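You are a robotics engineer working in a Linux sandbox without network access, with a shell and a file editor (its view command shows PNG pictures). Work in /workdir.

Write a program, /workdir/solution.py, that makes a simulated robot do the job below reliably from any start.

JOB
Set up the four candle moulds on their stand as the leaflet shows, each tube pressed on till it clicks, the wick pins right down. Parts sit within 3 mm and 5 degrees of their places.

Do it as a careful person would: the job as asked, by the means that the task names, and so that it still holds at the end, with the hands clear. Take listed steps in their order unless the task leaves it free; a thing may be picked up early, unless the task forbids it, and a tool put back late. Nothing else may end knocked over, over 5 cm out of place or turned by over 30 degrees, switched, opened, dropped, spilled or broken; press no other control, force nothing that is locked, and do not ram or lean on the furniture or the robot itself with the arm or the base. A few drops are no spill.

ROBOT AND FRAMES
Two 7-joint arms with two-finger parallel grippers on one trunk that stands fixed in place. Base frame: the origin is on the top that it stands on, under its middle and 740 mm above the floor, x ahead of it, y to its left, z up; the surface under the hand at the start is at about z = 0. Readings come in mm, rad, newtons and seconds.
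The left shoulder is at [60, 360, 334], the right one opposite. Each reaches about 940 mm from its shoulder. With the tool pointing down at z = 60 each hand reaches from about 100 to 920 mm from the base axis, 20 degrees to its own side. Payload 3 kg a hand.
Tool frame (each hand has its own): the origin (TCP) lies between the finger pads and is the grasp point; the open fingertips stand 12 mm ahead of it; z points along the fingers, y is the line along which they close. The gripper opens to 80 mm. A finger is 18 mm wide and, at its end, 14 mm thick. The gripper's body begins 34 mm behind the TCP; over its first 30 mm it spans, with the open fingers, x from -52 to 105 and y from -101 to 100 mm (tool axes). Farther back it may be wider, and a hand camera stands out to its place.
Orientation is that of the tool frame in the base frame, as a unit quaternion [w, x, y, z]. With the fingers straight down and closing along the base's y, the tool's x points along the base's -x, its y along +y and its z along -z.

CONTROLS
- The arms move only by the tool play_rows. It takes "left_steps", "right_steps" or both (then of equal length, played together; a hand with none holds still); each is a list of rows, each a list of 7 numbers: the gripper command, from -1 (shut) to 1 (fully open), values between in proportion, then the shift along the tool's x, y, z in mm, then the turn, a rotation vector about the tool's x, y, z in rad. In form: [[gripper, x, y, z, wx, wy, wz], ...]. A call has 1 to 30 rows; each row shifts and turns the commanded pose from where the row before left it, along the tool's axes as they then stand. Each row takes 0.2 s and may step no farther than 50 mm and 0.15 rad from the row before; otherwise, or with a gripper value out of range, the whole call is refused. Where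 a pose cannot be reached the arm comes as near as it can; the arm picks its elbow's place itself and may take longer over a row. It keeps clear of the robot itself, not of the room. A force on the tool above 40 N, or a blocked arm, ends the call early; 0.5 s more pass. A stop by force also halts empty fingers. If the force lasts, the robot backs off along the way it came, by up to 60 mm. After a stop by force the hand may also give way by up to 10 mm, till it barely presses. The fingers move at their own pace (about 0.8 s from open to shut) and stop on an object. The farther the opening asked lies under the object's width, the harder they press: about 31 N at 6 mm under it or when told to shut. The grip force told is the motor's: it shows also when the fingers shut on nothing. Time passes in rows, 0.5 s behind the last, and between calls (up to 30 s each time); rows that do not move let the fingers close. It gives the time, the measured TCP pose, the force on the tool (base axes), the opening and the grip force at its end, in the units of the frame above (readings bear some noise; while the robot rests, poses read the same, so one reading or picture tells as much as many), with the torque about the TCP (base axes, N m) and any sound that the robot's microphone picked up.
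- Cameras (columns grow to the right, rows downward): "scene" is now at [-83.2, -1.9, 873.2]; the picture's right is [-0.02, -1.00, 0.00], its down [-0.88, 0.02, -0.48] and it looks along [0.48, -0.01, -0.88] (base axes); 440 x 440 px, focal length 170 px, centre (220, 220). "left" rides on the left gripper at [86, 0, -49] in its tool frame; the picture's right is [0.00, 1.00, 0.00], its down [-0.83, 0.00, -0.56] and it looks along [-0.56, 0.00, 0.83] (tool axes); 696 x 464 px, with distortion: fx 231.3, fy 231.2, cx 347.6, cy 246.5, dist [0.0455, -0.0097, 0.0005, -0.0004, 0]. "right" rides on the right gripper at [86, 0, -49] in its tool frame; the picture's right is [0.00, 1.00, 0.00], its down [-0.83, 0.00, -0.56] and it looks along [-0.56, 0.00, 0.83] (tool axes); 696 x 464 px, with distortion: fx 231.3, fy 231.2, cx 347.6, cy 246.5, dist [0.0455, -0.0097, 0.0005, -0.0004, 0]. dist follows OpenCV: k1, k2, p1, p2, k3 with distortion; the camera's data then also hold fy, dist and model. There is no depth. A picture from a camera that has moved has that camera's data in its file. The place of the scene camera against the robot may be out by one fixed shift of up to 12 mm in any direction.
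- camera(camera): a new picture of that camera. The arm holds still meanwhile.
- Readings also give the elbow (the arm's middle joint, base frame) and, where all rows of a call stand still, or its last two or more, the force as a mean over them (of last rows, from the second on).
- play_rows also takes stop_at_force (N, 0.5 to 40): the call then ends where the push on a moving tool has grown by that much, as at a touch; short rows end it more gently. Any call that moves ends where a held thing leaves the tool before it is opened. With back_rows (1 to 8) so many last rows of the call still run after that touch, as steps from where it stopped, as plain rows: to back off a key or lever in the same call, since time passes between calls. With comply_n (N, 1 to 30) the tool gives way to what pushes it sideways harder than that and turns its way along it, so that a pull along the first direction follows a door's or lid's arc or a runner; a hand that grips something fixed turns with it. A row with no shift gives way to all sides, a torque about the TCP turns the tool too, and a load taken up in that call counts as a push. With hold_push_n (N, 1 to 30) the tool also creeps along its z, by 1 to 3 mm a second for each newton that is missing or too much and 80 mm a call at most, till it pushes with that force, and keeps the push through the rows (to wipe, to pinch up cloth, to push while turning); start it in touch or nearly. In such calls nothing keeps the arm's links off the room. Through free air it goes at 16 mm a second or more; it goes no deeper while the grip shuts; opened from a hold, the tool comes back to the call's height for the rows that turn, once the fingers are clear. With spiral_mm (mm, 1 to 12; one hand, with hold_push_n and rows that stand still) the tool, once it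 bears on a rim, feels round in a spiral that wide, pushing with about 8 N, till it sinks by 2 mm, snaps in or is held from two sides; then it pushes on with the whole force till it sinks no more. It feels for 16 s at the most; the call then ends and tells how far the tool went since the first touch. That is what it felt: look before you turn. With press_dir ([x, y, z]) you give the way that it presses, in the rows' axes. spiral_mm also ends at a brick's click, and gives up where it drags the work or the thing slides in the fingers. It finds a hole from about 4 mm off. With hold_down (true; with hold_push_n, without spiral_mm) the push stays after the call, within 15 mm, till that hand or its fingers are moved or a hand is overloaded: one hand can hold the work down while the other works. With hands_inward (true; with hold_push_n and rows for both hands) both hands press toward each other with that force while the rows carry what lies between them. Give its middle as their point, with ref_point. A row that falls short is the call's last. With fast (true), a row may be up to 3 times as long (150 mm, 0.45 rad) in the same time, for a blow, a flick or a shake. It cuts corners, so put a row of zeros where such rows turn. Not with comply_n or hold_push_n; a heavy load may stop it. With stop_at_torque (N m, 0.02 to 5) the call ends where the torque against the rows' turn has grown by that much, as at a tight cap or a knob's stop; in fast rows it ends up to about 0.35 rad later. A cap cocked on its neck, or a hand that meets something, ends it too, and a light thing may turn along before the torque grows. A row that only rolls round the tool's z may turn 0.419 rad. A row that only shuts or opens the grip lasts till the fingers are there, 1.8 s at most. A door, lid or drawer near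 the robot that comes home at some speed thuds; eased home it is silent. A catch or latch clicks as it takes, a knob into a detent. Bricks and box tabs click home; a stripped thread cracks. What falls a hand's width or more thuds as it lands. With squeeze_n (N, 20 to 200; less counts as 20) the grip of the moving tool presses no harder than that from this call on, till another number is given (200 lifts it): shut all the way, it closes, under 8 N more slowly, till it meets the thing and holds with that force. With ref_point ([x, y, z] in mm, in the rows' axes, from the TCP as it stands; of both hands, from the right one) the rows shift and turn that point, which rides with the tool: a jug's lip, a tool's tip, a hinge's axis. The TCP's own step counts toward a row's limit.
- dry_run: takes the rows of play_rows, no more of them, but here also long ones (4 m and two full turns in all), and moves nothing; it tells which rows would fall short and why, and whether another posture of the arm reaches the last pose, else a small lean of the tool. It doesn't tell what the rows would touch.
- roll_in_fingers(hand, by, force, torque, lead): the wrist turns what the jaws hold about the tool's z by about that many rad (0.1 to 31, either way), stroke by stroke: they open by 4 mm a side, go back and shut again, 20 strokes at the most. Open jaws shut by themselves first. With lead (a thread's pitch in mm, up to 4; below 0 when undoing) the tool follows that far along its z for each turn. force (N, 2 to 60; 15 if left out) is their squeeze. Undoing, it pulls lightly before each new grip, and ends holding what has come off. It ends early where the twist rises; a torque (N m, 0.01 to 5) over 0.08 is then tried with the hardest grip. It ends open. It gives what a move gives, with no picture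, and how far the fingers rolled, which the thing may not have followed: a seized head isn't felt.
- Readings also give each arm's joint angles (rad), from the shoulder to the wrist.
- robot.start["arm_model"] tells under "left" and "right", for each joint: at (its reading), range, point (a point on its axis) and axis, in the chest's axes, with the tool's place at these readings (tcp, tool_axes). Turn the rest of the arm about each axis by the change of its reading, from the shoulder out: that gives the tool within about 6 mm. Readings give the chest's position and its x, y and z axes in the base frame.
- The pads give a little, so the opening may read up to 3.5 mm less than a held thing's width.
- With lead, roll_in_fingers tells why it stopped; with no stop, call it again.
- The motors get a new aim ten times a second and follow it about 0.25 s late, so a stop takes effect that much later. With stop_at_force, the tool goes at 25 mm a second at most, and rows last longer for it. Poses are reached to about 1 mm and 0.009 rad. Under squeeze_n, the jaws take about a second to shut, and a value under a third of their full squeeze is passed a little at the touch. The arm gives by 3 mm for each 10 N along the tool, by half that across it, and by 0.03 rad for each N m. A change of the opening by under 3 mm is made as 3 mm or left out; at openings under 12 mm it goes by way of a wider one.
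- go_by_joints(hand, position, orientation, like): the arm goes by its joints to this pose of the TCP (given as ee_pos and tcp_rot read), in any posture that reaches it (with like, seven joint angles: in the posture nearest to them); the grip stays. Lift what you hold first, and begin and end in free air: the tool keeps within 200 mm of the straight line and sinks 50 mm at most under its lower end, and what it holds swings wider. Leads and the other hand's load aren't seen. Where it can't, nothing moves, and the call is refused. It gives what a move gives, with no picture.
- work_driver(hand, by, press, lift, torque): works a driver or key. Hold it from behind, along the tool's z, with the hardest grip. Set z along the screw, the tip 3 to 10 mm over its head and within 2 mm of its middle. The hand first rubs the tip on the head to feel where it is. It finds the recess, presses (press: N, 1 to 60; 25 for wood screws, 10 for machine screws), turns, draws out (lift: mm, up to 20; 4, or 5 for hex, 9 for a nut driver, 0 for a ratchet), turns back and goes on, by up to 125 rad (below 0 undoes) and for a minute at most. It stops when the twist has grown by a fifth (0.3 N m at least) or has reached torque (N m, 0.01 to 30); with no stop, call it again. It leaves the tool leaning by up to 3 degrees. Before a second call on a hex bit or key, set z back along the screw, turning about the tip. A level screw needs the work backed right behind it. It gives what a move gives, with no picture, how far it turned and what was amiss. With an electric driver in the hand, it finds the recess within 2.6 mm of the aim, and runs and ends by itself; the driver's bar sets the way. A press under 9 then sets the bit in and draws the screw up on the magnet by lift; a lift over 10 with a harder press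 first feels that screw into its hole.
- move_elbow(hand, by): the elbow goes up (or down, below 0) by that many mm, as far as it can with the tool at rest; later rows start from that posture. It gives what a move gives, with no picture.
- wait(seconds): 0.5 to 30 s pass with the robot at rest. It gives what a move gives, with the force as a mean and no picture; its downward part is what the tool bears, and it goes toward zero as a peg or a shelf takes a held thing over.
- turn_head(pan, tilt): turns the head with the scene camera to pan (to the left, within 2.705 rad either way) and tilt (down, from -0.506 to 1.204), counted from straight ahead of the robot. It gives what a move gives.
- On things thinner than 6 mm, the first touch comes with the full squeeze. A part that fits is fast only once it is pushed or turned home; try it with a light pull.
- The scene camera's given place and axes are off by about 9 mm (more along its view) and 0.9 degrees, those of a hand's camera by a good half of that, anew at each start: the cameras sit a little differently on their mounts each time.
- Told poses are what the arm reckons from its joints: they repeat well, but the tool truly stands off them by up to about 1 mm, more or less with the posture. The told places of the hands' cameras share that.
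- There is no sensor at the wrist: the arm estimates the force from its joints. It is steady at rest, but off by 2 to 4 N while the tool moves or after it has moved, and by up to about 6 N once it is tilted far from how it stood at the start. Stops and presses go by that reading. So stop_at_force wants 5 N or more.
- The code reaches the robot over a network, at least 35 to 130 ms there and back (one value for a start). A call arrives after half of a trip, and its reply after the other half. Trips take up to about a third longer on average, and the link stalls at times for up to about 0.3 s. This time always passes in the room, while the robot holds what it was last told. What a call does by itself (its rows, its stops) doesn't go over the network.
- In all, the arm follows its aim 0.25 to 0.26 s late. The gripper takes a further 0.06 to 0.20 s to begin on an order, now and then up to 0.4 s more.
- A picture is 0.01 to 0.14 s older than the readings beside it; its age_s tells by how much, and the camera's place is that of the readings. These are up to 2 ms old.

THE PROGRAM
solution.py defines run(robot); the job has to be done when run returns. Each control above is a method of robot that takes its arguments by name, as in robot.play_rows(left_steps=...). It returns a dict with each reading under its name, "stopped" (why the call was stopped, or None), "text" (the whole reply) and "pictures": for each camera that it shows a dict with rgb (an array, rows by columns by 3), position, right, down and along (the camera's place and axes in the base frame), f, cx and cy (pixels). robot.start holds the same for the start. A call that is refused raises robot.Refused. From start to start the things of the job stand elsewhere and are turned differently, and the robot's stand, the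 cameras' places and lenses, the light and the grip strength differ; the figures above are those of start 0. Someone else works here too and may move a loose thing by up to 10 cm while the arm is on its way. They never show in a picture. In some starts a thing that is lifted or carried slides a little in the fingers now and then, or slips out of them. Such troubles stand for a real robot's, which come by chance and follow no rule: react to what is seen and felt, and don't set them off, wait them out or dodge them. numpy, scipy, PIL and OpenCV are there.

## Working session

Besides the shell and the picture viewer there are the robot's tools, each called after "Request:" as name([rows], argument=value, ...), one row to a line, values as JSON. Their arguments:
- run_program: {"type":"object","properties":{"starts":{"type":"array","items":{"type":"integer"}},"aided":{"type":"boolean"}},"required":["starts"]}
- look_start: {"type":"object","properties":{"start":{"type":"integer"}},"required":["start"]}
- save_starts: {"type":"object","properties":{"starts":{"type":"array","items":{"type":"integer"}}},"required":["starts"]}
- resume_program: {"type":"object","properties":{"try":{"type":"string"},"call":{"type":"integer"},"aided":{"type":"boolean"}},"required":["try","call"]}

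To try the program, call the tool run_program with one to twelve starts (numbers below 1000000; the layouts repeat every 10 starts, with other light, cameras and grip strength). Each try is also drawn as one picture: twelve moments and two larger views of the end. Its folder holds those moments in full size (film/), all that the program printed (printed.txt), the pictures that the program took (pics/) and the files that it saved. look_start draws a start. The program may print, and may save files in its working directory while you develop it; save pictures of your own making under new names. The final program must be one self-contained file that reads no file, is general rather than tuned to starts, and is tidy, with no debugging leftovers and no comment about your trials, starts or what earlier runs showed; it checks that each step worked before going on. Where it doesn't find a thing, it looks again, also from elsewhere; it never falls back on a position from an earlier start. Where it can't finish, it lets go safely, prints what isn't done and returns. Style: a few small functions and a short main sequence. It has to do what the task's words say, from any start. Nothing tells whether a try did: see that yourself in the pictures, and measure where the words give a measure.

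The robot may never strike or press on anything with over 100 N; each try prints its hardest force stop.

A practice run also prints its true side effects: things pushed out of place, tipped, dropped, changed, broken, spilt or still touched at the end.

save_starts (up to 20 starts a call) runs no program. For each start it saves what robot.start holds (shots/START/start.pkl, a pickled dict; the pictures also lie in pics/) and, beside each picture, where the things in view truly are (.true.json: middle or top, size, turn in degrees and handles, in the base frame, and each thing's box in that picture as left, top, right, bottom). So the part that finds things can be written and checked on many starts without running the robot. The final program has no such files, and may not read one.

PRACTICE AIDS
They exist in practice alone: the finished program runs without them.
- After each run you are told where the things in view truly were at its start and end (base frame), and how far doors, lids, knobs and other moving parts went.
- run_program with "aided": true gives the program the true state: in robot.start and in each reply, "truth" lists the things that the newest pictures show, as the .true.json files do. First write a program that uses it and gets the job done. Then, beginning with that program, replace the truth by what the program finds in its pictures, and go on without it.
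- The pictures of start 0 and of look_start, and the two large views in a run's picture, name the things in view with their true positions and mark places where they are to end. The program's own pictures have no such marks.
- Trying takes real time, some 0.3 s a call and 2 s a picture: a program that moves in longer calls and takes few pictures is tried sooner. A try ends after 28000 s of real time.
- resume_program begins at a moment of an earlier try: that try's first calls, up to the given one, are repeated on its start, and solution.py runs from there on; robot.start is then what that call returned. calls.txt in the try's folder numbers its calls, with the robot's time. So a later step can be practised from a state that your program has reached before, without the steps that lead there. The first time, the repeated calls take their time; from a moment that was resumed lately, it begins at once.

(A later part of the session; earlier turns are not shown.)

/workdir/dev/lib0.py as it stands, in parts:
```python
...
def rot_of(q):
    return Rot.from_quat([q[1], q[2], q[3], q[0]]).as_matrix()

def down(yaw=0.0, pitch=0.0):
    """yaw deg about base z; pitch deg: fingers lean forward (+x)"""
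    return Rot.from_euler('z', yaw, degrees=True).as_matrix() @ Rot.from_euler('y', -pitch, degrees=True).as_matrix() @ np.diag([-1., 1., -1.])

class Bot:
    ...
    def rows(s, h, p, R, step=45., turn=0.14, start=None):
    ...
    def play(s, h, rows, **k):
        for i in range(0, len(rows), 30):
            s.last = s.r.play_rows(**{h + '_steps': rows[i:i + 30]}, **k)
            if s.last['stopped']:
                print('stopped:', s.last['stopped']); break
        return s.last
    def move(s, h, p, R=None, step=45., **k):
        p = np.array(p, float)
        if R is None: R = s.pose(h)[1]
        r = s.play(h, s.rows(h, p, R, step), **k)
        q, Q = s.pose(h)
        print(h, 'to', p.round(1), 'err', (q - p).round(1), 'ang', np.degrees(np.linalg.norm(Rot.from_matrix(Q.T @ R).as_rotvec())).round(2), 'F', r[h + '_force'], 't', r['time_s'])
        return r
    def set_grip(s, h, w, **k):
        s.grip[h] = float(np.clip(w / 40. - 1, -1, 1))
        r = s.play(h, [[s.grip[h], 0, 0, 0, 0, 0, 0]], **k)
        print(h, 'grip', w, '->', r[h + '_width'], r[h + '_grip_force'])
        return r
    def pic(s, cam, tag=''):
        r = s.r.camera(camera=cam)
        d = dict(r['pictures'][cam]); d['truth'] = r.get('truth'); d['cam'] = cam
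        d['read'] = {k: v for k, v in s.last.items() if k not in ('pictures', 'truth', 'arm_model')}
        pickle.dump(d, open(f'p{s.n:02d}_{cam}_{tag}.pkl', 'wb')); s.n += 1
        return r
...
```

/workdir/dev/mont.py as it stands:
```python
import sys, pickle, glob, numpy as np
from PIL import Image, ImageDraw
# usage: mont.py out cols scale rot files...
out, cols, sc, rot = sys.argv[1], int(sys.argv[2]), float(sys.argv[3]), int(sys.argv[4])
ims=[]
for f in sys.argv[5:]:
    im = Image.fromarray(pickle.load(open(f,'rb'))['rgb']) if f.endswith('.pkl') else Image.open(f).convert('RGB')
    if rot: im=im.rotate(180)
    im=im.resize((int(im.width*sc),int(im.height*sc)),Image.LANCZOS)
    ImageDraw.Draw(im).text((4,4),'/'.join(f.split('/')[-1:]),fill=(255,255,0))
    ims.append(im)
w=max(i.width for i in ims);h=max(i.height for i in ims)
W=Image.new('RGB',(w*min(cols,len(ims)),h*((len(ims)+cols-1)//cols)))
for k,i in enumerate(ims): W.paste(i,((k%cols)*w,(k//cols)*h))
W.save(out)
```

View /workdir/v/a.png

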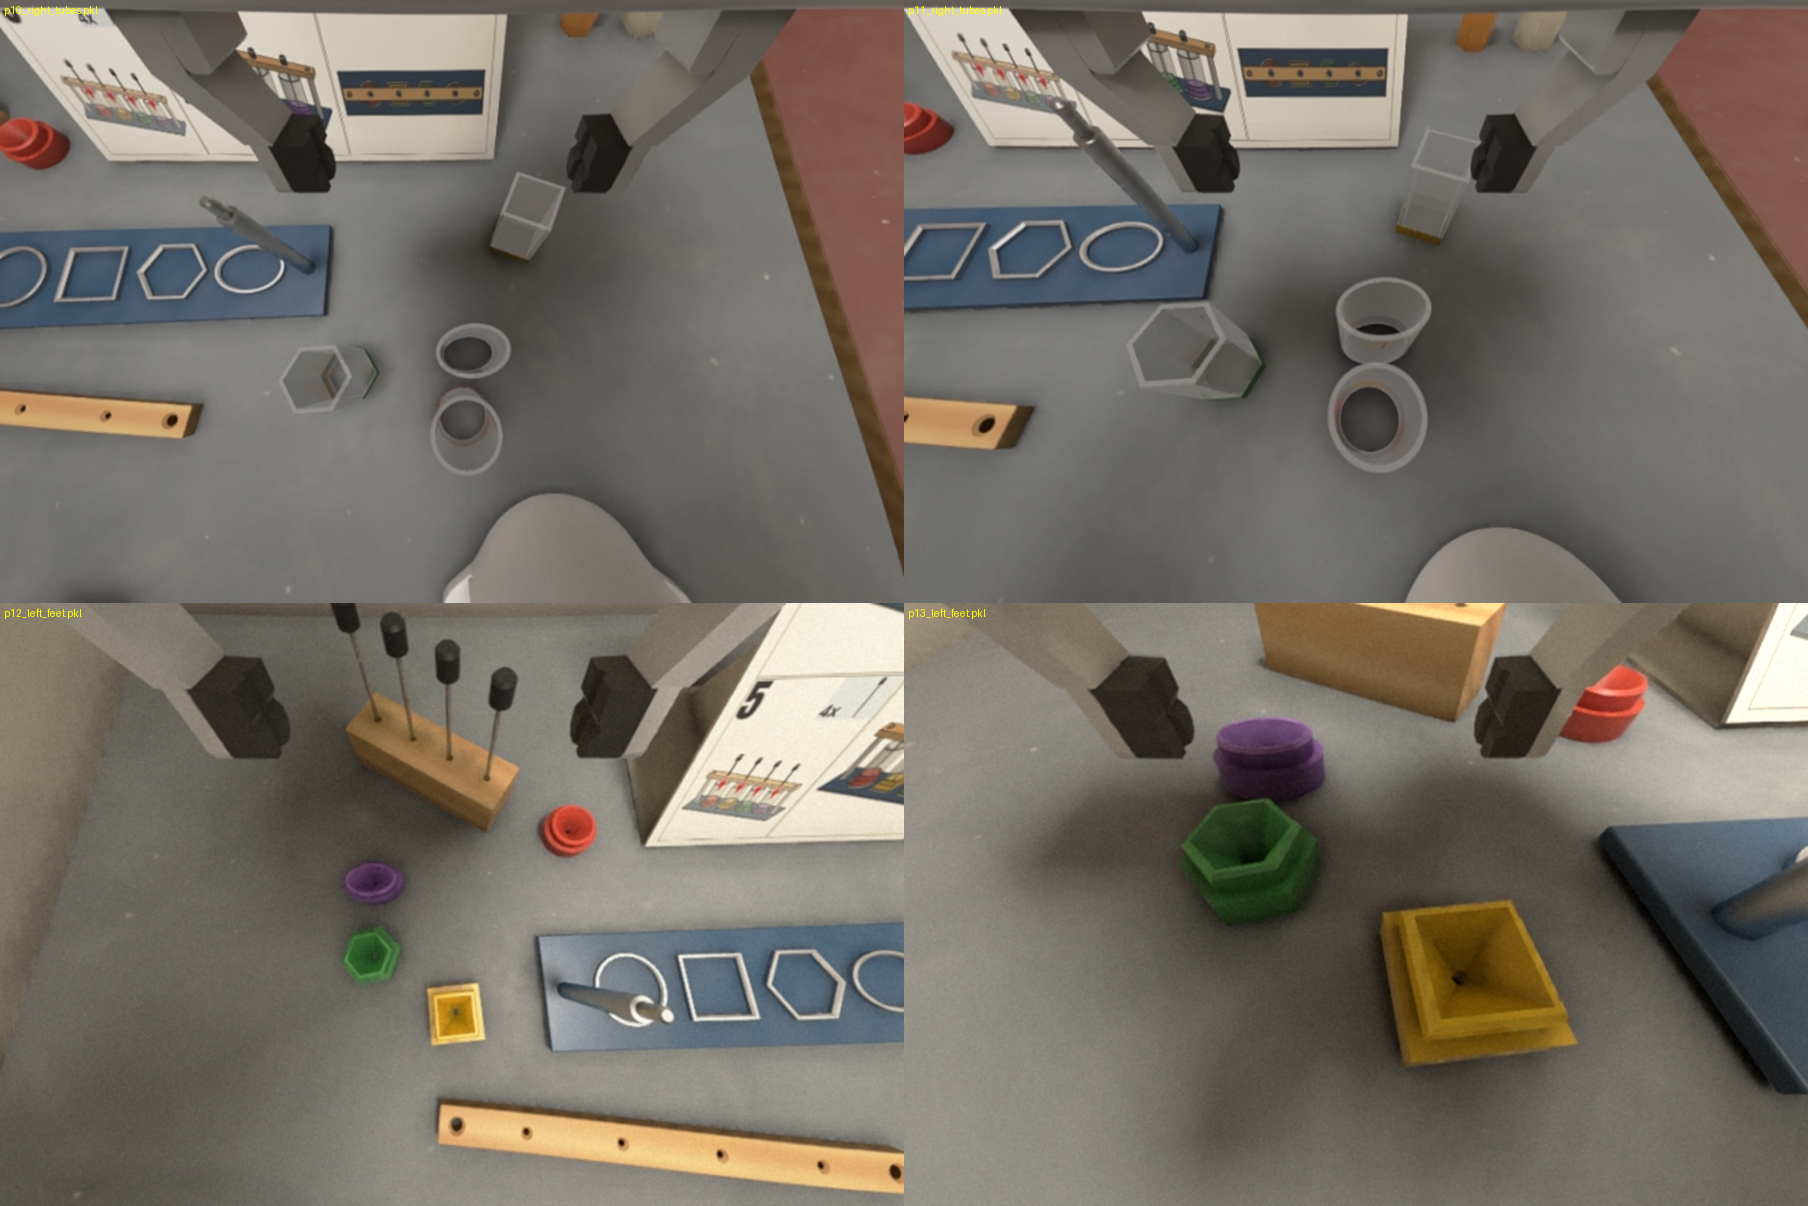

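View /workdir/v/b.png

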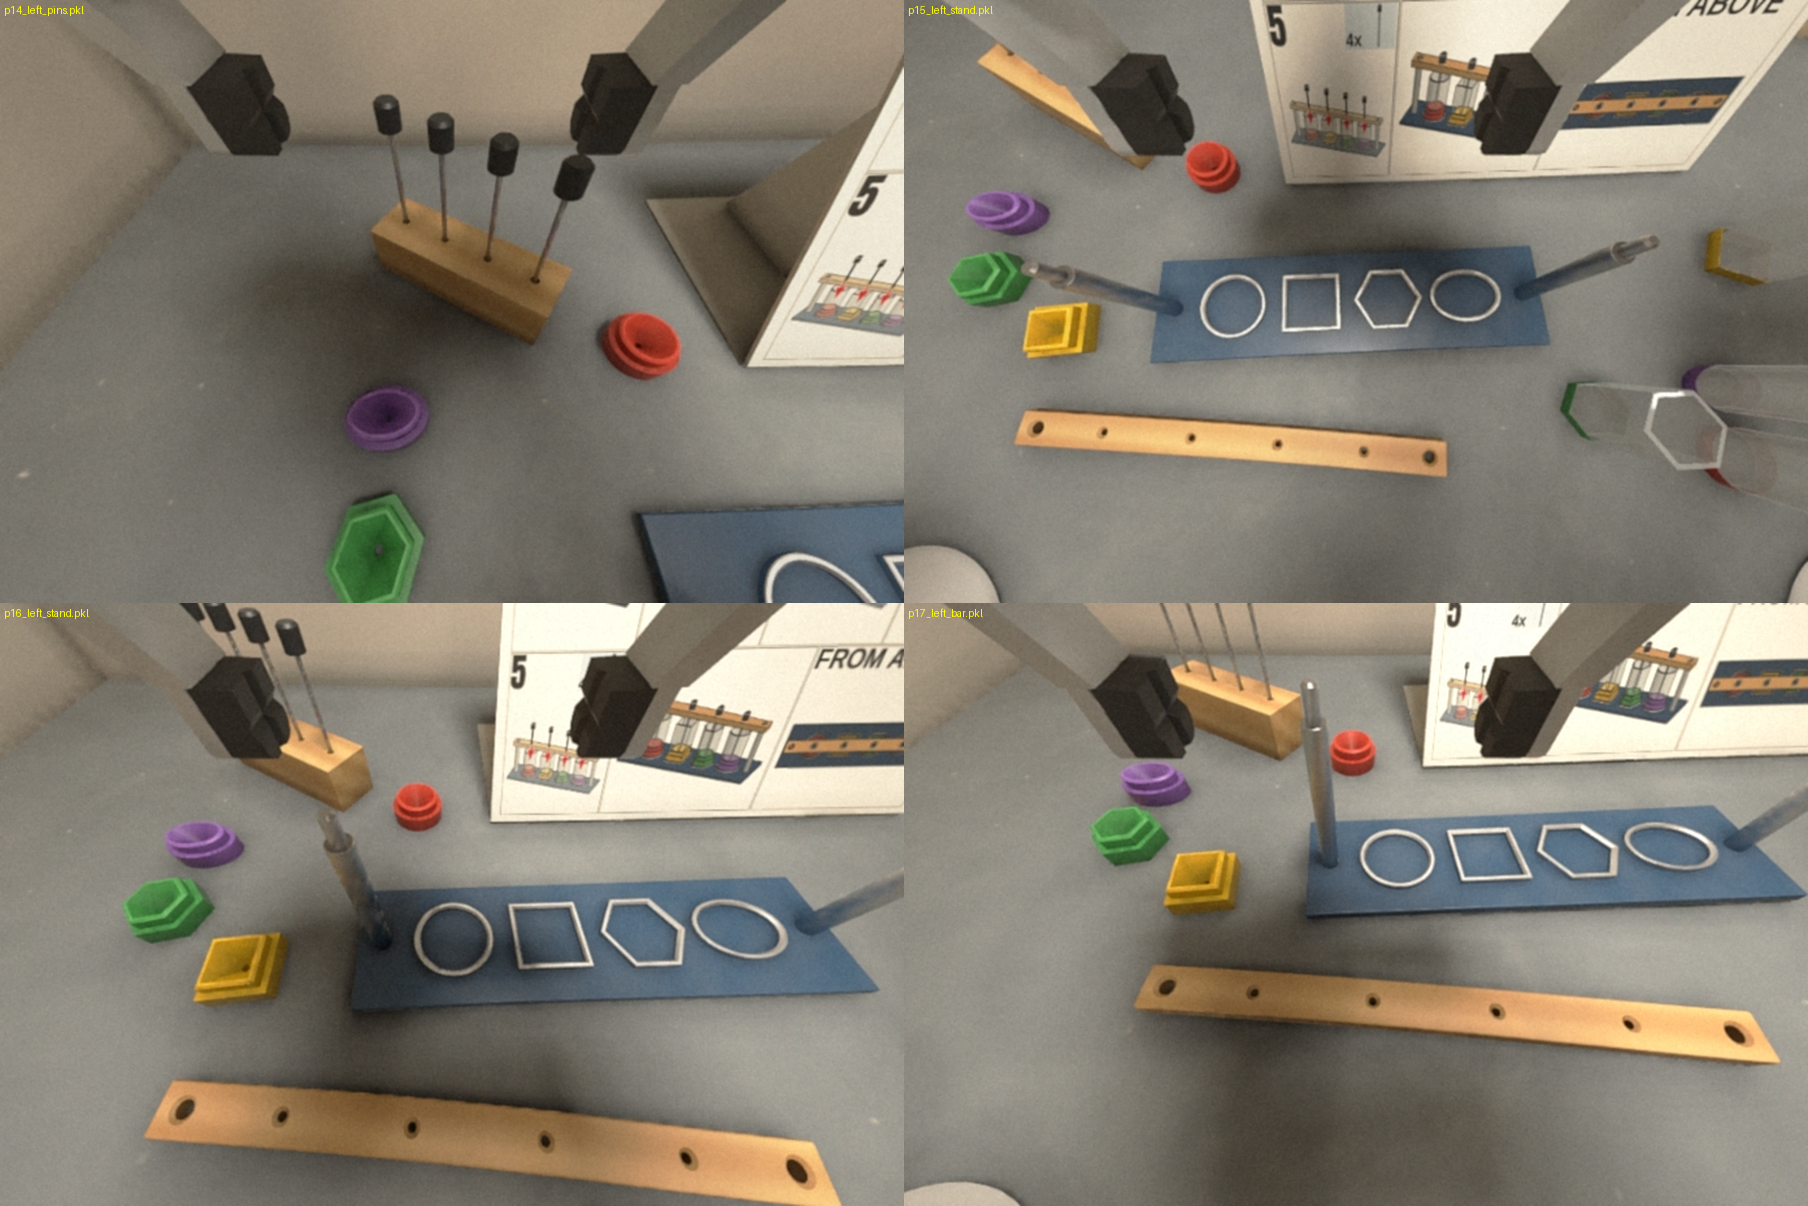

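```bash
cd /workdir; cat > dev/chk.py <<'EOF'
import pickle,glob,numpy as np,sys
sys.path.insert(0,'dev')
from lib0 import *
np.set_printoptions(precision=4,suppress=True,linewidth=150)
for f in sorted(glob.glob('runs/003_start0/p*.pkl')):
    d=pickle.load(open(f,'rb')); h=d['cam']
    p=np.array(d['read'][h+'_ee_pos']);R=rot_of(d['read'][h+'_tcp_rot'])
    C=np.stack([d['right'],d['down'],d['along']],1)
    print(f[-20:],(R.T@(d['position']-p)).round(2),(R.T@C).ravel(),d['age_s'])
for i in range(10):
    s=pickle.load(open(f'shots/{i}/start.pkl','rb'))
    for h in ('left','right'):
        d=s['pictures'][h];p=np.array(s[h+'_ee_pos']);R=rot_of(s[h+'_tcp_rot'])
        C=np.stack([d['right'],d['down'],d['along']],1)
        print(i,h,(R.T@(d['position']-p)).round(2),(R.T@C).ravel(),d['f'],d['fy'],d['cx'],d['cy'],d['rgb'].shape)
EOF
python3 dev/chk.py
python3 dev/mont.py v/a.png 4 0.65 0 shots/[0-9]/pics/000_left.png shots/[0-9]/pics/000_right.png
cat dev/lib0.py > solution.py; cat >> solution.py <<'EOF'

def run(robot):
    b = Bot(robot)
    r = b.move('right', [380, -106, 300], down())
    print('pics in reply', r['pictures'].keys())
    def show(tag):
        r = b.last; print(tag, r['right_ee_pos'], r['right_tcp_rot'], r['right_force'], r['time_s'])
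    for i in range(4):
        b.play('right', [[1,0,0,0,0,0,0]]); show('zero')
    b.last = robot.wait(seconds=2); show('wait')
    for ax in range(3):
        for d in (0.3,0.3,0.3,0.3,-0.3,-0.3,-0.3,-0.3,1,1,-1,-1):
            row=[1,0,0,0,0,0,0]; row[1+ax]=d
            b.play('right',[row]); show(f'ax{ax} {d}')
    for ax in (3,5):
        for d in (0.003,0.003,0.003,-0.003,-0.003,-0.003,0.01,-0.01):
            row=[1,0,0,0,0,0,0]; row[1+ax]=d
            b.play('right',[row]); show(f'ax{ax} {d}')
    r = robot.dry_run(right_steps=b.rows('right', np.array([200,-282,70.]), down(0), step=500, turn=3)); print(r)
    r = robot.dry_run(right_steps=b.rows('right', np.array([300,-100,170.]), down(0), step=500, turn=3)); print(r)
    # look at the right gripper with the left camera
    b.move('right', [350, -60, 330], down())
    b.move('left', [350, 240, 330], down(-90, 0))
    b.move('left', [350, 170, 400], down(-90, 50)); b.pic('left', 'g')
    b.move('right', [350, -60, 330], down(45)); b.pic('left', 'g')
    b.move('right', [350, -60, 330], down(90)); b.pic('left', 'g')
    b.move('right', [350, -60, 330], down(135)); b.pic('left', 'g')
    b.move('right', [350, -60, 330], down(180)); b.pic('left', 'g')
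    b.move('right', [350, -60, 330], down(90))
    b.set_grip('right', 40); b.pic('left', 'g'); b.pic('right', 'f')
    b.set_grip('right', 0); b.pic('left', 'g'); b.pic('right', 'f')
    b.move('right', [350, -60, 330], down(0)); b.pic('left', 'g')
    b.move('right', [350, -60, 330], down(-70)); b.pic('left', 'g')
EOF
```

```text
art0/p00_right_a.pkl [ 86.71   0.7  -48.72] [-0.0005 -0.8288 -0.5596  1.      0.001  -0.0024  0.0025 -0.5596  0.8288] 0.028
0/p01_right_leaf.pkl [ 87.15   0.12 -48.7 ] [ 0.0021 -0.8263 -0.5633  1.      0.0027 -0.0001  0.0016 -0.5633  0.8263] 0.028
0/p02_right_leaf.pkl [ 87.41   0.43 -48.95] [ 0.0016 -0.8265 -0.5628  1.      0.0011  0.0012 -0.0005 -0.5628  0.8265] 0.038
0/p03_right_leaf.pkl [ 86.81   0.84 -48.78] [-0.0002 -0.8265 -0.5629  1.      0.0017 -0.0027  0.0031 -0.5629  0.8265] 0.036
0/p04_right_leaf.pkl [ 86.63   0.82 -48.91] [-0.0008 -0.8267 -0.5627  1.      0.0013 -0.0033  0.0035 -0.5627  0.8267] 0.034
0/p05_right_leaf.pkl [ 86.82   0.48 -49.23] [ 0.0007 -0.8268 -0.5624  1.      0.0026 -0.0025  0.0035 -0.5625  0.8268] 0.02
0/p06_right_leaf.pkl [ 87.03  -0.02 -48.77] [ 0.0013 -0.8262 -0.5633  1.      0.0015  0.0001  0.0007 -0.5633  0.8262] 0.023
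0/p07_right_leaf.pkl [ 86.81   0.31 -48.78] [-0.0001 -0.8264 -0.5631  1.      0.0001 -0.0005  0.0005 -0.5631  0.8264] 0.049
0/p08_right_leaf.pkl [ 86.87   0.08 -48.92] [ 0.0023 -0.8268 -0.5624  1.      0.0017  0.0016 -0.0003 -0.5624  0.8268] 0.036
art0/p09_right_x.pkl [ 86.4    0.43 -48.37] [-0.0011 -0.8275 -0.5615  1.      0.0017 -0.0044  0.0045 -0.5614  0.8275] 0.047
/p10_right_tubes.pkl [ 85.98   0.23 -48.82] [-0.0018 -0.8288 -0.5595  1.     -0.0003 -0.0027  0.0021 -0.5595  0.8289] 0.048
/p11_right_tubes.pkl [ 86.53   0.25 -48.57] [ 0.0005 -0.8265 -0.5631  1.      0.0008 -0.0003  0.0007 -0.5631  0.8264] 0.022
t0/p12_left_feet.pkl [ 85.93   0.03 -48.82] [-0.001  -0.8269 -0.5624  1.      0.0007 -0.0026  0.0025 -0.5624  0.8268] 0.025
t0/p13_left_feet.pkl [ 86.11   0.18 -48.87] [ 0.0011 -0.8275 -0.5614  1.      0.0018 -0.0006  0.0015 -0.5614  0.8276] 0.013
t0/p14_left_pins.pkl [ 86.     0.24 -48.8 ] [-0.0008 -0.8269 -0.5624  1.      0.0003 -0.0018  0.0017 -0.5624  0.8269] 0.033
0/p15_left_stand.pkl [ 85.73   0.43 -48.7 ] [-0.0004 -0.8267 -0.5627  1.      0.0016 -0.003   0.0035 -0.5627  0.8267] 0.024
0/p16_left_stand.pkl [ 86.1    0.01 -48.66] [-0.0009 -0.8266 -0.5628  1.0001 -0.001  -0.0001 -0.0006 -0.5627  0.8266] 0.037
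rt0/p17_left_bar.pkl [ 85.61   0.03 -48.94] [ 0.001  -0.8284 -0.5601  1.      0.0012  0.      0.0007 -0.5601  0.8284] 0.043
rt0/p18_left_bar.pkl [ 85.9    0.3  -49.13] [-0.0003 -0.8271 -0.5622  1.      0.0002 -0.0008  0.0008 -0.5622  0.8271] 0.018
0 left [ 86.2   0.1 -49.1] [-0.0001 -0.827  -0.5621  1.      0.0005 -0.0009  0.0011 -0.5621  0.827 ] 231.3 231.2 347.6 246.5 (464, 696, 3)
0 right [ 87.2   0.3 -48.5] [ 0.0003 -0.827  -0.5622  1.      0.001  -0.0009  0.0013 -0.5622  0.827 ] 231.3 231.2 347.6 246.5 (464, 696, 3)
1 left [ 85.9    0.03 -49.  ] [ 0.0011 -0.8277 -0.5613  1.      0.0011  0.0004  0.0003 -0.5613  0.8277] 231.3 231.2 347.6 246.5 (464, 696, 3)
1 right [ 86.2   -1.1  -48.57] [ 0.0007 -0.8277 -0.5612  1.      0.0007  0.0001  0.0003 -0.5612  0.8277] 231.3 231.2 347.6 246.5 (464, 696, 3)
2 left [ 85.8   0.1 -49. ] [ 0.0011 -0.827  -0.5622  1.      0.0015 -0.0002  0.001  -0.5622  0.827 ] 231.3 231.2 347.6 246.5 (464, 696, 3)
2 right [ 86.2    0.82 -48.4 ] [ 0.0011 -0.8268 -0.5625  1.      0.0021 -0.0011  0.002  -0.5625  0.8268] 231.3 231.2 347.6 246.5 (464, 696, 3)
3 left [ 85.8  -0.2 -49. ] [-0.0004 -0.8268 -0.5626  1.     -0.0006 -0.0001 -0.0003 -0.5626  0.8268] 231.3 231.2 347.6 246.5 (464, 696, 3)
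3 right [ 85.3   0.2 -48.6] [ 0.0007 -0.8266 -0.5628  1.      0.0003  0.0006 -0.0003 -0.5628  0.8266] 231.3 231.2 347.6 246.5 (464, 696, 3)
4 left [ 86.2   -0.05 -49.  ] [ 0.0013 -0.8269 -0.5623  1.     -0.      0.0023 -0.0019 -0.5623  0.8269] 231.3 231.2 347.6 246.5 (464, 696, 3)
4 right [ 86.5   -0.4  -48.73] [ 0.     -0.8264 -0.5632  1.     -0.0008  0.0013 -0.0015 -0.5632  0.8264] 231.3 231.2 347.6 246.5 (464, 696, 3)
5 left [ 86.1   -0.3  -49.07] [-0.0007 -0.8261 -0.5634  1.     -0.0007 -0.0004 -0.0001 -0.5634  0.8261] 231.3 231.2 347.6 246.5 (464, 696, 3)
5 right [ 86.3  -0.8 -48.4] [-0.0006 -0.8254 -0.5646  1.     -0.0008 -0.0001 -0.0004 -0.5646  0.8254] 231.3 231.2 347.6 246.5 (464, 696, 3)
6 left [ 85.8   0.  -48.9] [ 0.0004 -0.8271 -0.562   1.      0.0002  0.0003 -0.0001 -0.562   0.8271] 231.3 231.2 347.6 246.5 (464, 696, 3)
6 right [ 86.     0.67 -48.73] [-0.0011 -0.8269 -0.5623  1.     -0.0008 -0.0011  0.0004 -0.5623  0.8269] 231.3 231.2 347.6 246.5 (464, 696, 3)
7 left [ 85.8    0.07 -48.8 ] [ 0.0017 -0.8264 -0.5632  1.      0.0022 -0.0002  0.0015 -0.5632  0.8264] 231.3 231.2 347.6 246.5 (464, 696, 3)
7 right [ 85.4   0.7 -48.4] [ 0.003  -0.8263 -0.5632  1.      0.0032  0.0004  0.0014 -0.5632  0.8263] 231.3 231.2 347.6 246.5 (464, 696, 3)
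8 left [ 85.9   0.  -49. ] [-0.0005 -0.8278 -0.561   1.      0.0004 -0.0013  0.0014 -0.561   0.8278] 231.3 231.2 347.6 246.5 (464, 696, 3)
8 right [ 83.7  -0.1 -46.1] [-0.0002 -0.8279 -0.561   1.      0.001  -0.0017  0.0019 -0.561   0.8279] 231.3 231.2 347.6 246.5 (464, 696, 3)
9 left [ 85.     0.07 -47.53] [-0.0015 -0.8275 -0.5614  1.     -0.0012 -0.0011  0.0002 -0.5614  0.8275] 231.3 231.2 347.6 246.5 (464, 696, 3)
9 right [ 86.8   0.8 -48.5] [ 0.0004 -0.8269 -0.5624  1.      0.0006 -0.0002  0.0006 -0.5624  0.8269] 231.3 231.2 347.6 246.5 (464, 696, 3)
```

View /workdir/v/a.png

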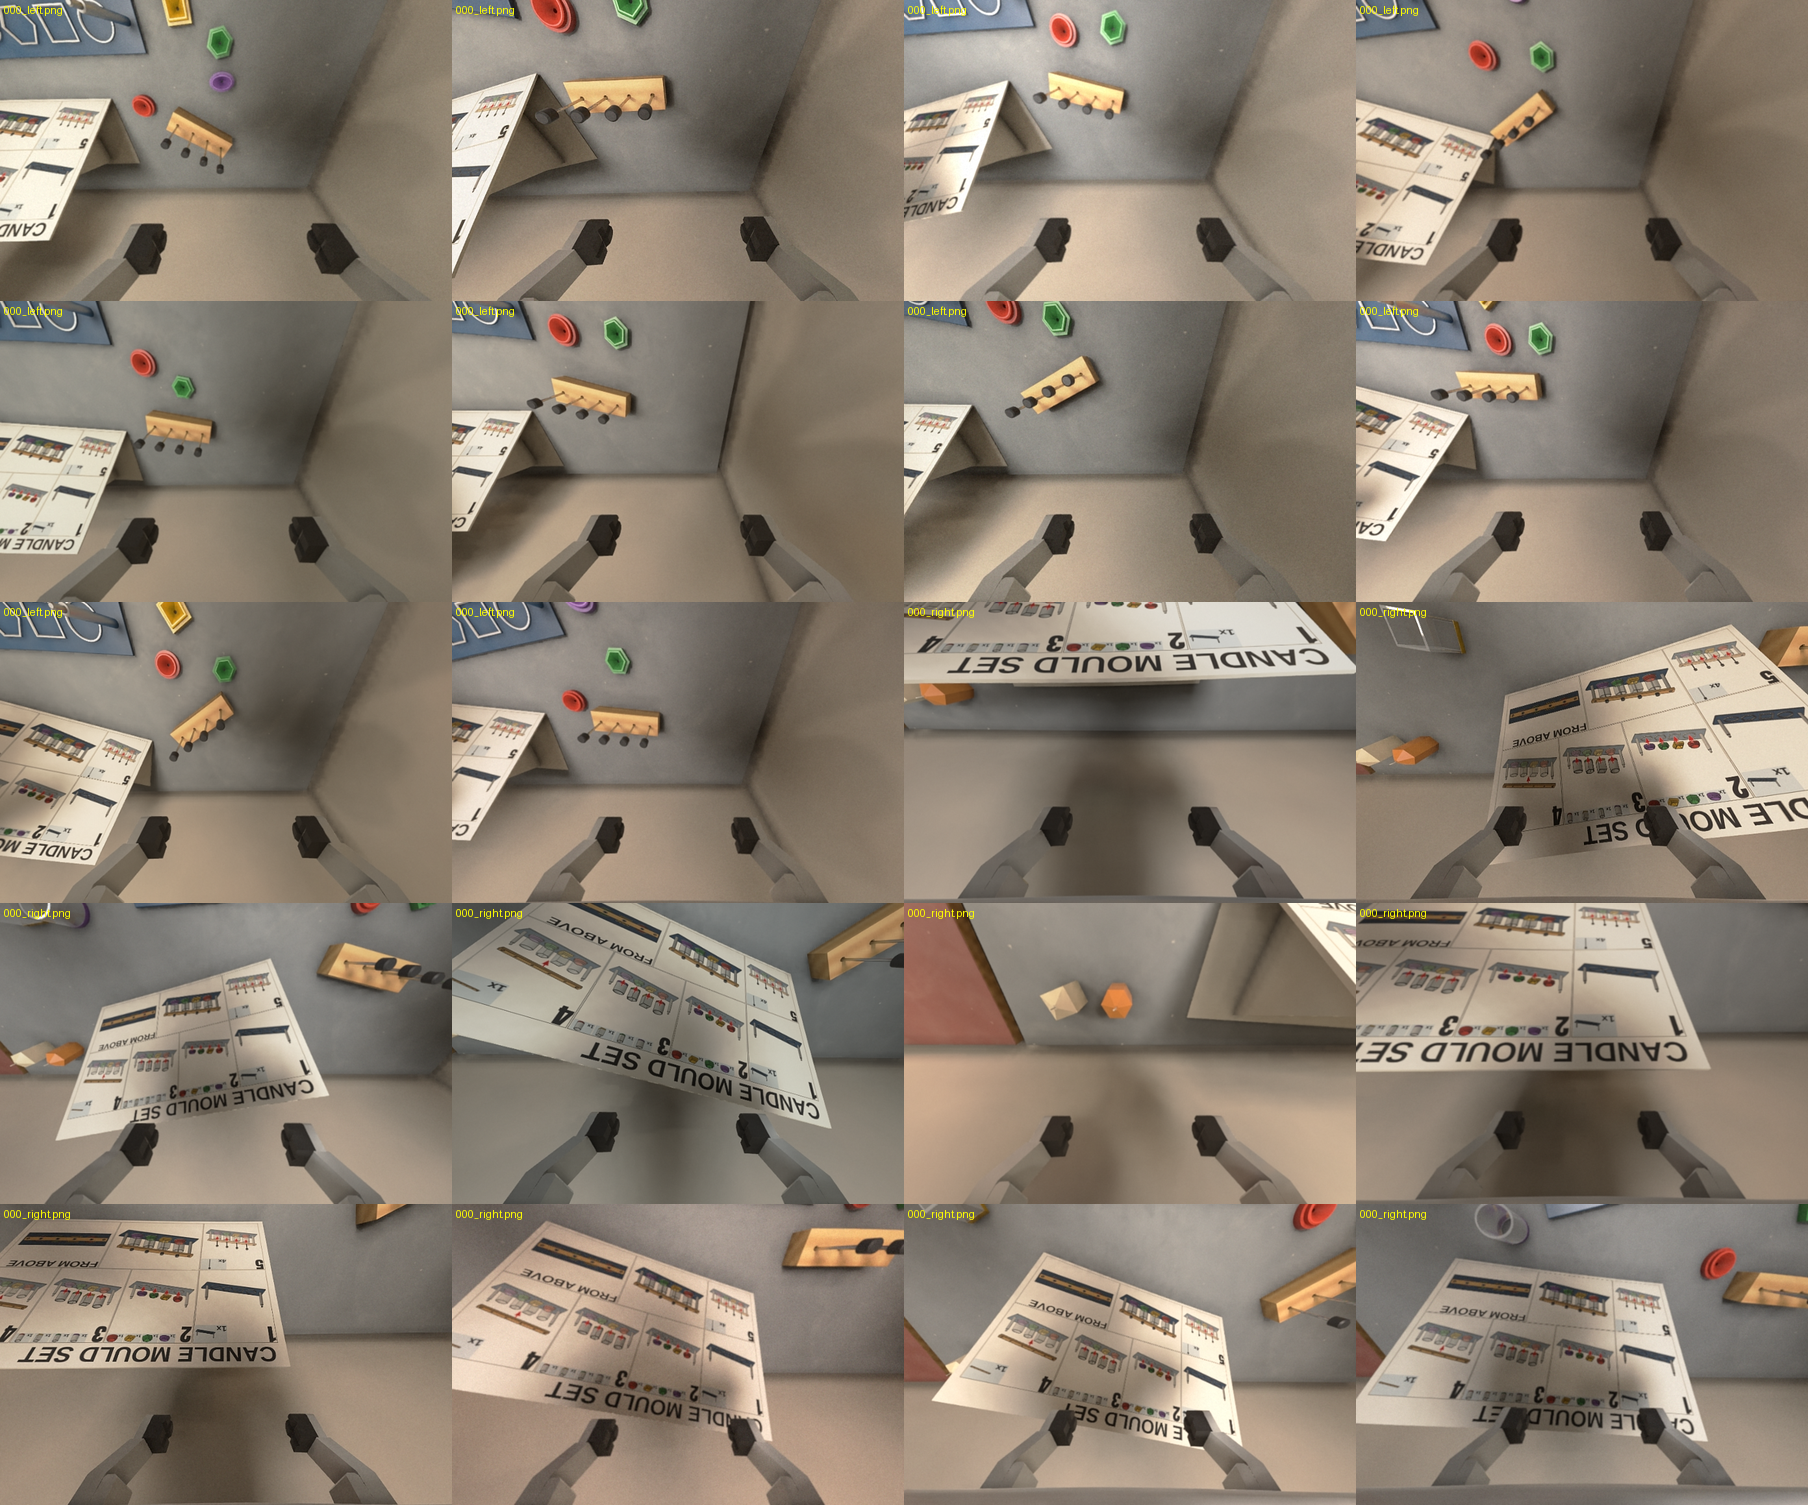

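Request:
run_program(starts=[0], aided=true)

```text
start 0: the program ran to its end; ended at 74 s after 83 calls; force stops 0; side effects: none; picture: runs/004_start0/film.png
truly, at the start (base frame, mm): candle mould stand middle [322.0, 34.0, 70.0], turned -88.0 degrees; round foot middle [466.0, 178.0, 13.0], turned -63.0 degrees; square foot middle [297.0, 291.0, 13.0], turned -84.0 degrees; hexagonal foot middle [345.0, 366.0, 13.0], turned -77.0 degrees; oval foot middle [412.0, 369.0, 13.0], turned -86.0 degrees; wick bar middle [203.0, 129.0, 7.0], turned -95.0 degrees; wick pin middle [564.0, 365.0, 77.0], turned -122.0 degrees; wick pin middle [543.0, 331.0, 77.0], turned -122.0 degrees; wick pin middle [522.0, 296.0, 77.0], turned -122.0 degrees; wick pin middle [501.0, 262.0, 77.0], turned -122.0 degrees; round tube middle [192.0, -282.0, 40.0], turned -105.0 degrees; square tube middle [365.0, -338.0, 40.0], turned -111.0 degrees; hexagonal tube middle [227.0, -177.0, 40.0], turned -87.0 degrees; oval tube middle [246.0, -287.0, 40.0], turned -84.0 degrees; leaflet middle [552.0, -106.0, 133.0], turned -89.0 degrees; pin block middle [531.0, 313.0, 25.0], turned -122.0 degrees
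truly, at the end (base frame, mm): candle mould stand middle [322.0, 34.0, 70.0], turned -88.0 degrees; round foot middle [466.0, 178.0, 13.0], turned -63.0 degrees; square foot middle [297.0, 291.0, 13.0], turned -84.0 degrees; hexagonal foot middle [345.0, 366.0, 13.0], turned -77.0 degrees; oval foot middle [412.0, 369.0, 13.0], turned -86.0 degrees; wick bar middle [203.0, 129.0, 7.0], turned -95.0 degrees; round tube middle [192.0, -282.0, 40.0], turned -105.0 degrees; square tube middle [365.0, -338.0, 40.0], turned -111.0 degrees; hexagonal tube middle [227.0, -177.0, 40.0], turned -87.0 degrees; oval tube middle [246.0, -287.0, 40.0], turned -84.0 degrees; leaflet middle [552.0, -106.0, 133.0], turned -89.0 degrees; pin block middle [531.0, 313.0, 25.0], turned -122.0 degrees
2.0, 369.0, 13.0], 'size': [56.0, 40.0, 26.0], 'yaw': -86.0, 'tilt': 0, 'foot_top_z': [0.0, 26.0]}, {'name': 'wick bar', 'centre': [203.0, 129.0, 7.0], 'size': [352.0, 26.0, 14.0], 'yaw': -95.0, 'tilt': 0, 'foot_top_z': [0.0, 14.0]}, {'name': 'wick pin', 'centre': [564.0, 365.0, 77.0], 'size': [16.0, 16.0, 141.0], 'yaw': -122.0, 'tilt': 1, 'foot_top_z': [6.0, 147.0]}, {'name': 'wick pin', 'centre': [543.0, 331.0, 77.0], 'size': [16.0, 16.0, 141.0], 'yaw': -122.0, 'tilt': 1, 'foot_top_z': [6.0, 147.0]}, {'name': 'wick pin', 'centre': [522.0, 296.0, 77.0], 'size': [16.0, 16.0, 141.0], 'yaw': -122.0, 'tilt': 1, 'foot_top_z': [6.0, 147.0]}, {'name': 'wick pin', 'centre': [501.0, 262.0, 77.0], 'size': [16.0, 16.0, 141.0], 'yaw': -122.0, 'tilt': 1, 'foot_top_z': [6.0, 147.0]}, {'name': 'round tube', 'centre': [192.0, -282.0, 40.0], 'size': [48.0, 48.0, 80.0], 'yaw': -105.0, 'tilt': 0, 'foot_top_z': [0.0, 80.0]}, {'name': 'square tube', 'centre': [365.0, -338.0, 40.0], 'size': [42.0, 42.0, 80.0],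 'yaw': -111.0, 'tilt': 0, 'foot_top_z': [0.0, 80.0]}, {'name': 'hexagonal tube', 'centre': [227.0, -177.0, 40.0], 'size': [51.0, 44.0, 80.0], 'yaw': -87.0, 'tilt': 0, 'foot_top_z': [0.0, 80.0]}, {'name': 'oval tube', 'centre': [246.0, -287.0, 40.0], 'size': [54.0, 38.0, 80.0], 'yaw': -84.0, 'tilt': 0, 'foot_top_z': [0.0, 80.0]}, {'name': 'leaflet', 'centre': [552.0, -106.0, 133.0], 'size': [420.0, 193.0, 265.0], 'yaw': -89.0, 'tilt': 0, 'foot_top_z': [0.0, 265.0]}, {'name': 'pin block', 'centre': [531.0, 313.0, 25.0], 'size': [160.0, 50.0, 50.0], 'yaw': -122.0, 'tilt': 0, 'foot_top_z': [0.0, 50.0]}], 'pictures': {}}
right to [350. -60. 330.] err [-0.5  0.   0.2] ang 0.16 F [0.5, -1.8, -0.1] t 50.1
left to [350. 240. 330.] err [-0.5  0.3  0.6] ang 0.54 F [1.2, -0.3, -1.0] t 53.1
left to [350. 170. 400.] err [0.7 0.3 0.2] ang 0.84 F [2.0, -1.9, -0.1] t 55.1
right to [350. -60. 330.] err [-0.1 -0.1 -0.1] ang 0.18 F [-0.8, 1.1, 0.6] t 57.0
right to [350. -60. 330.] err [ 0.5  0.1 -0.1] ang 0.23 F [-0.3, -0.3, -0.1] t 58.8
right to [350. -60. 330.] err [-0.7  0.4 -0.5] ang 0.18 F [-0.5, -1.0, 1.0] t 60.7
right to [350. -60. 330.] err [0.2 0.1 1.1] ang 0.26 F [0.9, -1.0, -0.6] t 62.5
right to [350. -60. 330.] err [ 0.5  0.1 -0.5] ang 0.67 F [-0.1, 0.6, -0.3] t 65.6
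right grip 40 -> 40.0 0.1
right grip 0 -> 0.0 24.2
right to [350. -60. 330.] err [ 0.1  0.1 -0.9] ang 0.0 F [0.7, -1.7, 2.0] t 71.3
right to [350. -60. 330.] err [ 0.3 -0.4  0.4] ang 0.32 F [2.7, -0.9, -0.5] t 73.8
```

```bash
cd /workdir; cut -c1-600 runs/004_start0/printed.txt | head -64; R=runs/004_start0; python3 dev/mont.py v/a.png 3 0.9 1 $R/p00* $R/p01* $R/p02* $R/p03* $R/p04* $R/p05* $R/p07* $R/p09* $R/p10*
```

```text
right to [ 380. -106.  300.] err [ 0.  -0.5  0. ] ang 0.11 F [-1.8, -0.8, -0.5] t 2.1
pics in reply dict_keys([])
zero [380.1, -106.5, 300.0] [0.0, 0.0, 1.0, 0.0] [-1.6, -0.5, -0.2] 2.9
zero [380.1, -106.4, 300.0] [0.0, 0.0, 1.0, 0.0] [-1.6, -0.4, -0.1] 3.7
zero [380.1, -106.4, 300.0] [0.0, 0.0, 1.0, 0.0] [-1.6, -0.7, -0.1] 4.5
zero [380.1, -106.5, 300.0] [0.0, 0.0, 1.0, 0.0] [-1.5, -0.4, -0.2] 5.4
wait [380.1, -106.4, 300.0] [0.0, 0.0, 1.0, 0.0] [-1.5, -0.3, -0.4] 8.0
ax0 0.3 [379.1, -106.3, 299.9] [0.0, 0.0, 1.0, 0.0] [-1.5, 0.4, -0.1] 8.8
ax0 0.3 [379.1, -106.3, 300.0] [0.0, 0.0, 1.0, 0.0] [-1.3, 0.5, -0.1] 9.6
ax0 0.3 [379.1, -106.3, 300.0] [0.0, 0.0, 1.0, 0.0] [-1.6, 0.4, 0.1] 10.3
ax0 0.3 [379.1, -106.3, 300.0] [0.0, 0.0, 1.0, 0.0] [-1.6, 0.4, 0.0] 11.1
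ax0 -0.3 [379.1, -106.3, 300.0] [0.0, 0.0, 1.0, 0.0] [-1.6, 0.2, -0.2] 11.9
ax0 -0.3 [379.1, -106.3, 300.0] [0.0, 0.0, 1.0, 0.0] [-1.5, 0.3, -0.1] 12.7
ax0 -0.3 [379.1, -106.3, 300.0] [0.0, 0.0, 1.0, 0.0] [-1.7, 0.4, -0.2] 13.5
ax0 -0.3 [379.1, -106.3, 300.0] [0.0, 0.0, 1.0, 0.0] [-1.7, 0.3, 0.1] 14.2
ax0 1 [379.1, -106.3, 300.0] [0.0, 0.0, 1.0, 0.0] [-1.8, 0.3, -0.1] 15.0
ax0 1 [377.9, -106.3, 299.9] [0.0, 0.0, 1.0, 0.0] [-1.1, 0.2, 0.2] 15.8
ax0 -1 [377.9, -106.3, 299.9] [0.0, 0.0, 1.0, 0.0] [-1.1, 0.4, 0.2] 16.6
ax0 -1 [379.7, -106.2, 299.9] [0.0, 0.0, 1.0, 0.0] [-0.7, 1.2, 0.3] 17.5
ax1 0.3 [379.6, -106.2, 299.8] [0.0, 0.0, 1.0, 0.0] [-0.8, 1.1, 0.4] 18.2
ax1 0.3 [379.7, -105.4, 299.9] [0.0, 0.0, 1.0, 0.0] [-0.6, 1.0, -0.4] 19.0
ax1 0.3 [379.7, -105.4, 299.9] [0.0, 0.0, 1.0, 0.0] [-0.8, 1.3, 0.0] 19.8
ax1 0.3 [379.7, -105.4, 299.9] [0.0, 0.0, 1.0, 0.0] [-0.5, 1.1, -0.2] 20.6
ax1 -0.3 [379.7, -105.4, 299.9] [0.0, 0.0, 1.0, 0.0] [-0.7, 1.2, 0.0] 21.4
ax1 -0.3 [379.7, -105.4, 299.9] [0.0, 0.0, 1.0, 0.0] [-0.6, 1.4, 0.0] 22.2
ax1 -0.3 [379.7, -105.4, 299.9] [0.0, 0.0, 1.0, 0.0] [-0.7, 1.3, 0.0] 22.9
ax1 -0.3 [379.5, -106.3, 299.7] [0.0, 0.0, 1.0, 0.0] [-0.5, 0.5, 0.7] 23.7
ax1 1 [379.6, -105.1, 299.7] [0.0, 0.0, 1.0, 0.0] [0.0, 1.4, 1.0] 24.5
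ax1 1 [379.8, -104.1, 299.8] [0.0, 0.0, 1.0, 0.0] [-0.3, -0.3, 0.6] 25.3
ax1 -1 [379.8, -104.2, 299.8] [0.0, 0.0, 1.0, 0.0] [-0.2, 0.0, 0.7] 26.1
ax1 -1 [379.7, -105.8, 300.4] [0.0, 0.0, 1.0, 0.0] [0.5, -0.3, -0.4] 26.9
ax2 0.3 [379.6, -105.7, 300.2] [0.0, 0.0, 1.0, 0.0] [0.5, -0.4, -0.1] 27.6
ax2 0.3 [379.6, -105.7, 300.2] [0.0, 0.0, 1.0, 0.0] [0.5, -0.7, -0.2] 28.4
ax2 0.3 [379.4, -105.8, 299.2] [0.0, 0.0, 1.0, 0.0] [0.4, -0.7, 0.1] 29.2
ax2 0.3 [379.5, -105.8, 299.3] [0.0, 0.0, 1.0, 0.0] [0.2, -0.6, 0.3] 30.0
ax2 -0.3 [379.5, -105.8, 299.3] [0.0, 0.0, 1.0, 0.0] [0.4, -0.8, 0.1] 30.8
ax2 -0.3 [379.5, -105.8, 299.3] [0.0, 0.0, 1.0, 0.0] [0.0, -0.6, 0.1] 31.5
ax2 -0.3 [379.5, -105.8, 300.2] [0.0, 0.0, 1.0, 0.0] [0.9, -1.4, 0.1] 32.3
ax2 -0.3 [379.5, -105.8, 300.1] [0.0, 0.0, 1.0, 0.0] [0.6, -1.3, 0.1] 33.1
ax2 1 [379.5, -105.7, 299.1] [0.0, 0.0, 1.0, 0.0] [1.2, -1.8, 0.8] 33.9
ax2 1 [379.5, -105.7, 297.8] [0.0, 0.0, 1.0, 0.0] [1.6, -1.4, 1.2] 34.7
ax2 -1 [379.5, -105.6, 299.1] [0.0, 0.0, 1.0, 0.0] [2.6, -1.8, 0.8] 35.4
ax2 -1 [379.7, -105.7, 300.0] [0.0, 0.0, 1.0, 0.0] [2.7, -1.6, -0.2] 36.2
ax3 0.003 [379.6, -105.7, 299.9] [0.0, 0.0, 1.0, 0.0] [2.2, -1.9, -0.2] 37.0
ax3 0.003 [379.6, -105.5, 299.9] [0.0, 0.0, 1.0, -0.004] [1.4, -2.7, -0.3] 37.8
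ax3 0.003 [379.6, -105.6, 299.9] [0.0, 0.0, 1.0, -0.004] [1.3, -2.8, -0.3] 38.6
ax3 -0.003 [379.6, -105.6, 299.9] [0.0, 0.0, 1.0, -0.004] [1.4, -2.8, -0.3] 39.3
ax3 -0.003 [379.6, -105.8, 299.8] [0.0, 0.0, 1.0, 0.0] [0.5, -1.7, 0.4] 40.1
ax3 -0.003 [379.6, -105.7, 299.9] [0.0, 0.0, 1.0, 0.0] [0.5, -1.8, 0.1] 40.9
ax3 0.01 [379.7, -105.6, 299.9] [0.0, 0.0, 1.0, -0.004] [0.9, -2.0, -0.3] 41.7
ax3 -0.01 [379.7, -105.8, 299.8] [0.0, 0.0, 1.0, 0.0] [1.3, -1.2, -0.5] 42.5
ax5 0.003 [379.7, -105.7, 299.8] [0.0, 0.0, 1.0, 0.0] [0.9, -1.2, -0.4] 43.4
ax5 0.003 [379.7, -105.7, 299.8] [0.0, 0.004, 1.0, 0.0] [1.7, -1.3, 0.0] 44.1
ax5 0.003 [379.7, -105.7, 299.8] [0.0, 0.004, 1.0, 0.0] [1.7, -1.2, 0.0] 44.9
ax5 -0.003 [379.7, -105.7, 299.8] [0.0, 0.004, 1.0, 0.0] [1.6, -1.3, 0.2] 45.7
ax5 -0.003 [379.7, -105.7, 299.8] [0.0, 0.0, 1.0, 0.0] [0.9, -1.2, 0.2] 46.6
ax5 -0.003 [379.7, -105.7, 299.7] [0.0, 0.0, 1.0, 0.0] [1.1, -1.1, 0.2] 47.4
ax5 0.01 [379.6, -105.7, 300.4] [0.0, 0.004, 1.0, 0.0] [1.2, -0.8, 0.3] 48.1
ax5 -0.01 [379.6, -105.7, 300.1] [0.0, 0.0, 1.0, 0.0] [0.9, -0.6, 0.4] 48.9
{'stopped': None, 'text': 'right hand would fall short: row 1 (row 1: joint 2, 4 at its end (1 is at the shoulder); short by 132.0 mm and 0.0 rad; no clear posture reaches the last pose from here; it does with the tool turned by [0.0, 0.524, 0.0] rad about the base axes)', 'right hand would fall short': 'row 1 (row 1: joint 2, 4 at its end (1 is at the shoulder); short by 132.0 mm and 0.0 rad; no clear posture reaches the last pose from here; it does with the tool turned by [0.0, 0.524, 0.0] rad about the base axes)', 'truth': [{'name': 'candle mould stand', 'centre': [322.0, 34.0, 70.0], 'siz
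{'stopped': None, 'text': 'every row is in reach', 'every row is in reach': '', 'truth': [{'name': 'candle mould stand', 'centre': [322.0, 34.0, 70.0], 'size': [360.0, 96.0, 140.0], 'yaw': -88.0, 'tilt': 0, 'foot_top_z': [0.0, 140.0]}, {'name': 'round foot', 'centre': [466.0, 178.0, 13.0], 'size': [50.0, 50.0, 26.0], 'yaw': -63.0, 'tilt': 0, 'foot_top_z': [0.0, 26.0]}, {'name': 'square foot', 'centre': [297.0, 291.0, 13.0], 'size': [44.0, 44.0, 26.0], 'yaw': -84.0, 'tilt': 0, 'foot_top_z': [0.0, 26.0]}, {'name': 'hexagonal foot', 'centre': [345.0, 366.0, 13.0], 'size': [53.0, 46.0, 26.0], 'yaw
right to [350. -60. 330.] err [-0.5  0.   0.2] ang 0.16 F [0.5, -1.8, -0.1] t 50.1
left to [350. 240. 330.] err [-0.5  0.3  0.6] ang 0.54 F [1.2, -0.3, -1.0] t 53.1
left to [350. 170. 400.] err [0.7 0.3 0.2] ang 0.84 F [2.0, -1.9, -0.1] t 55.1
```

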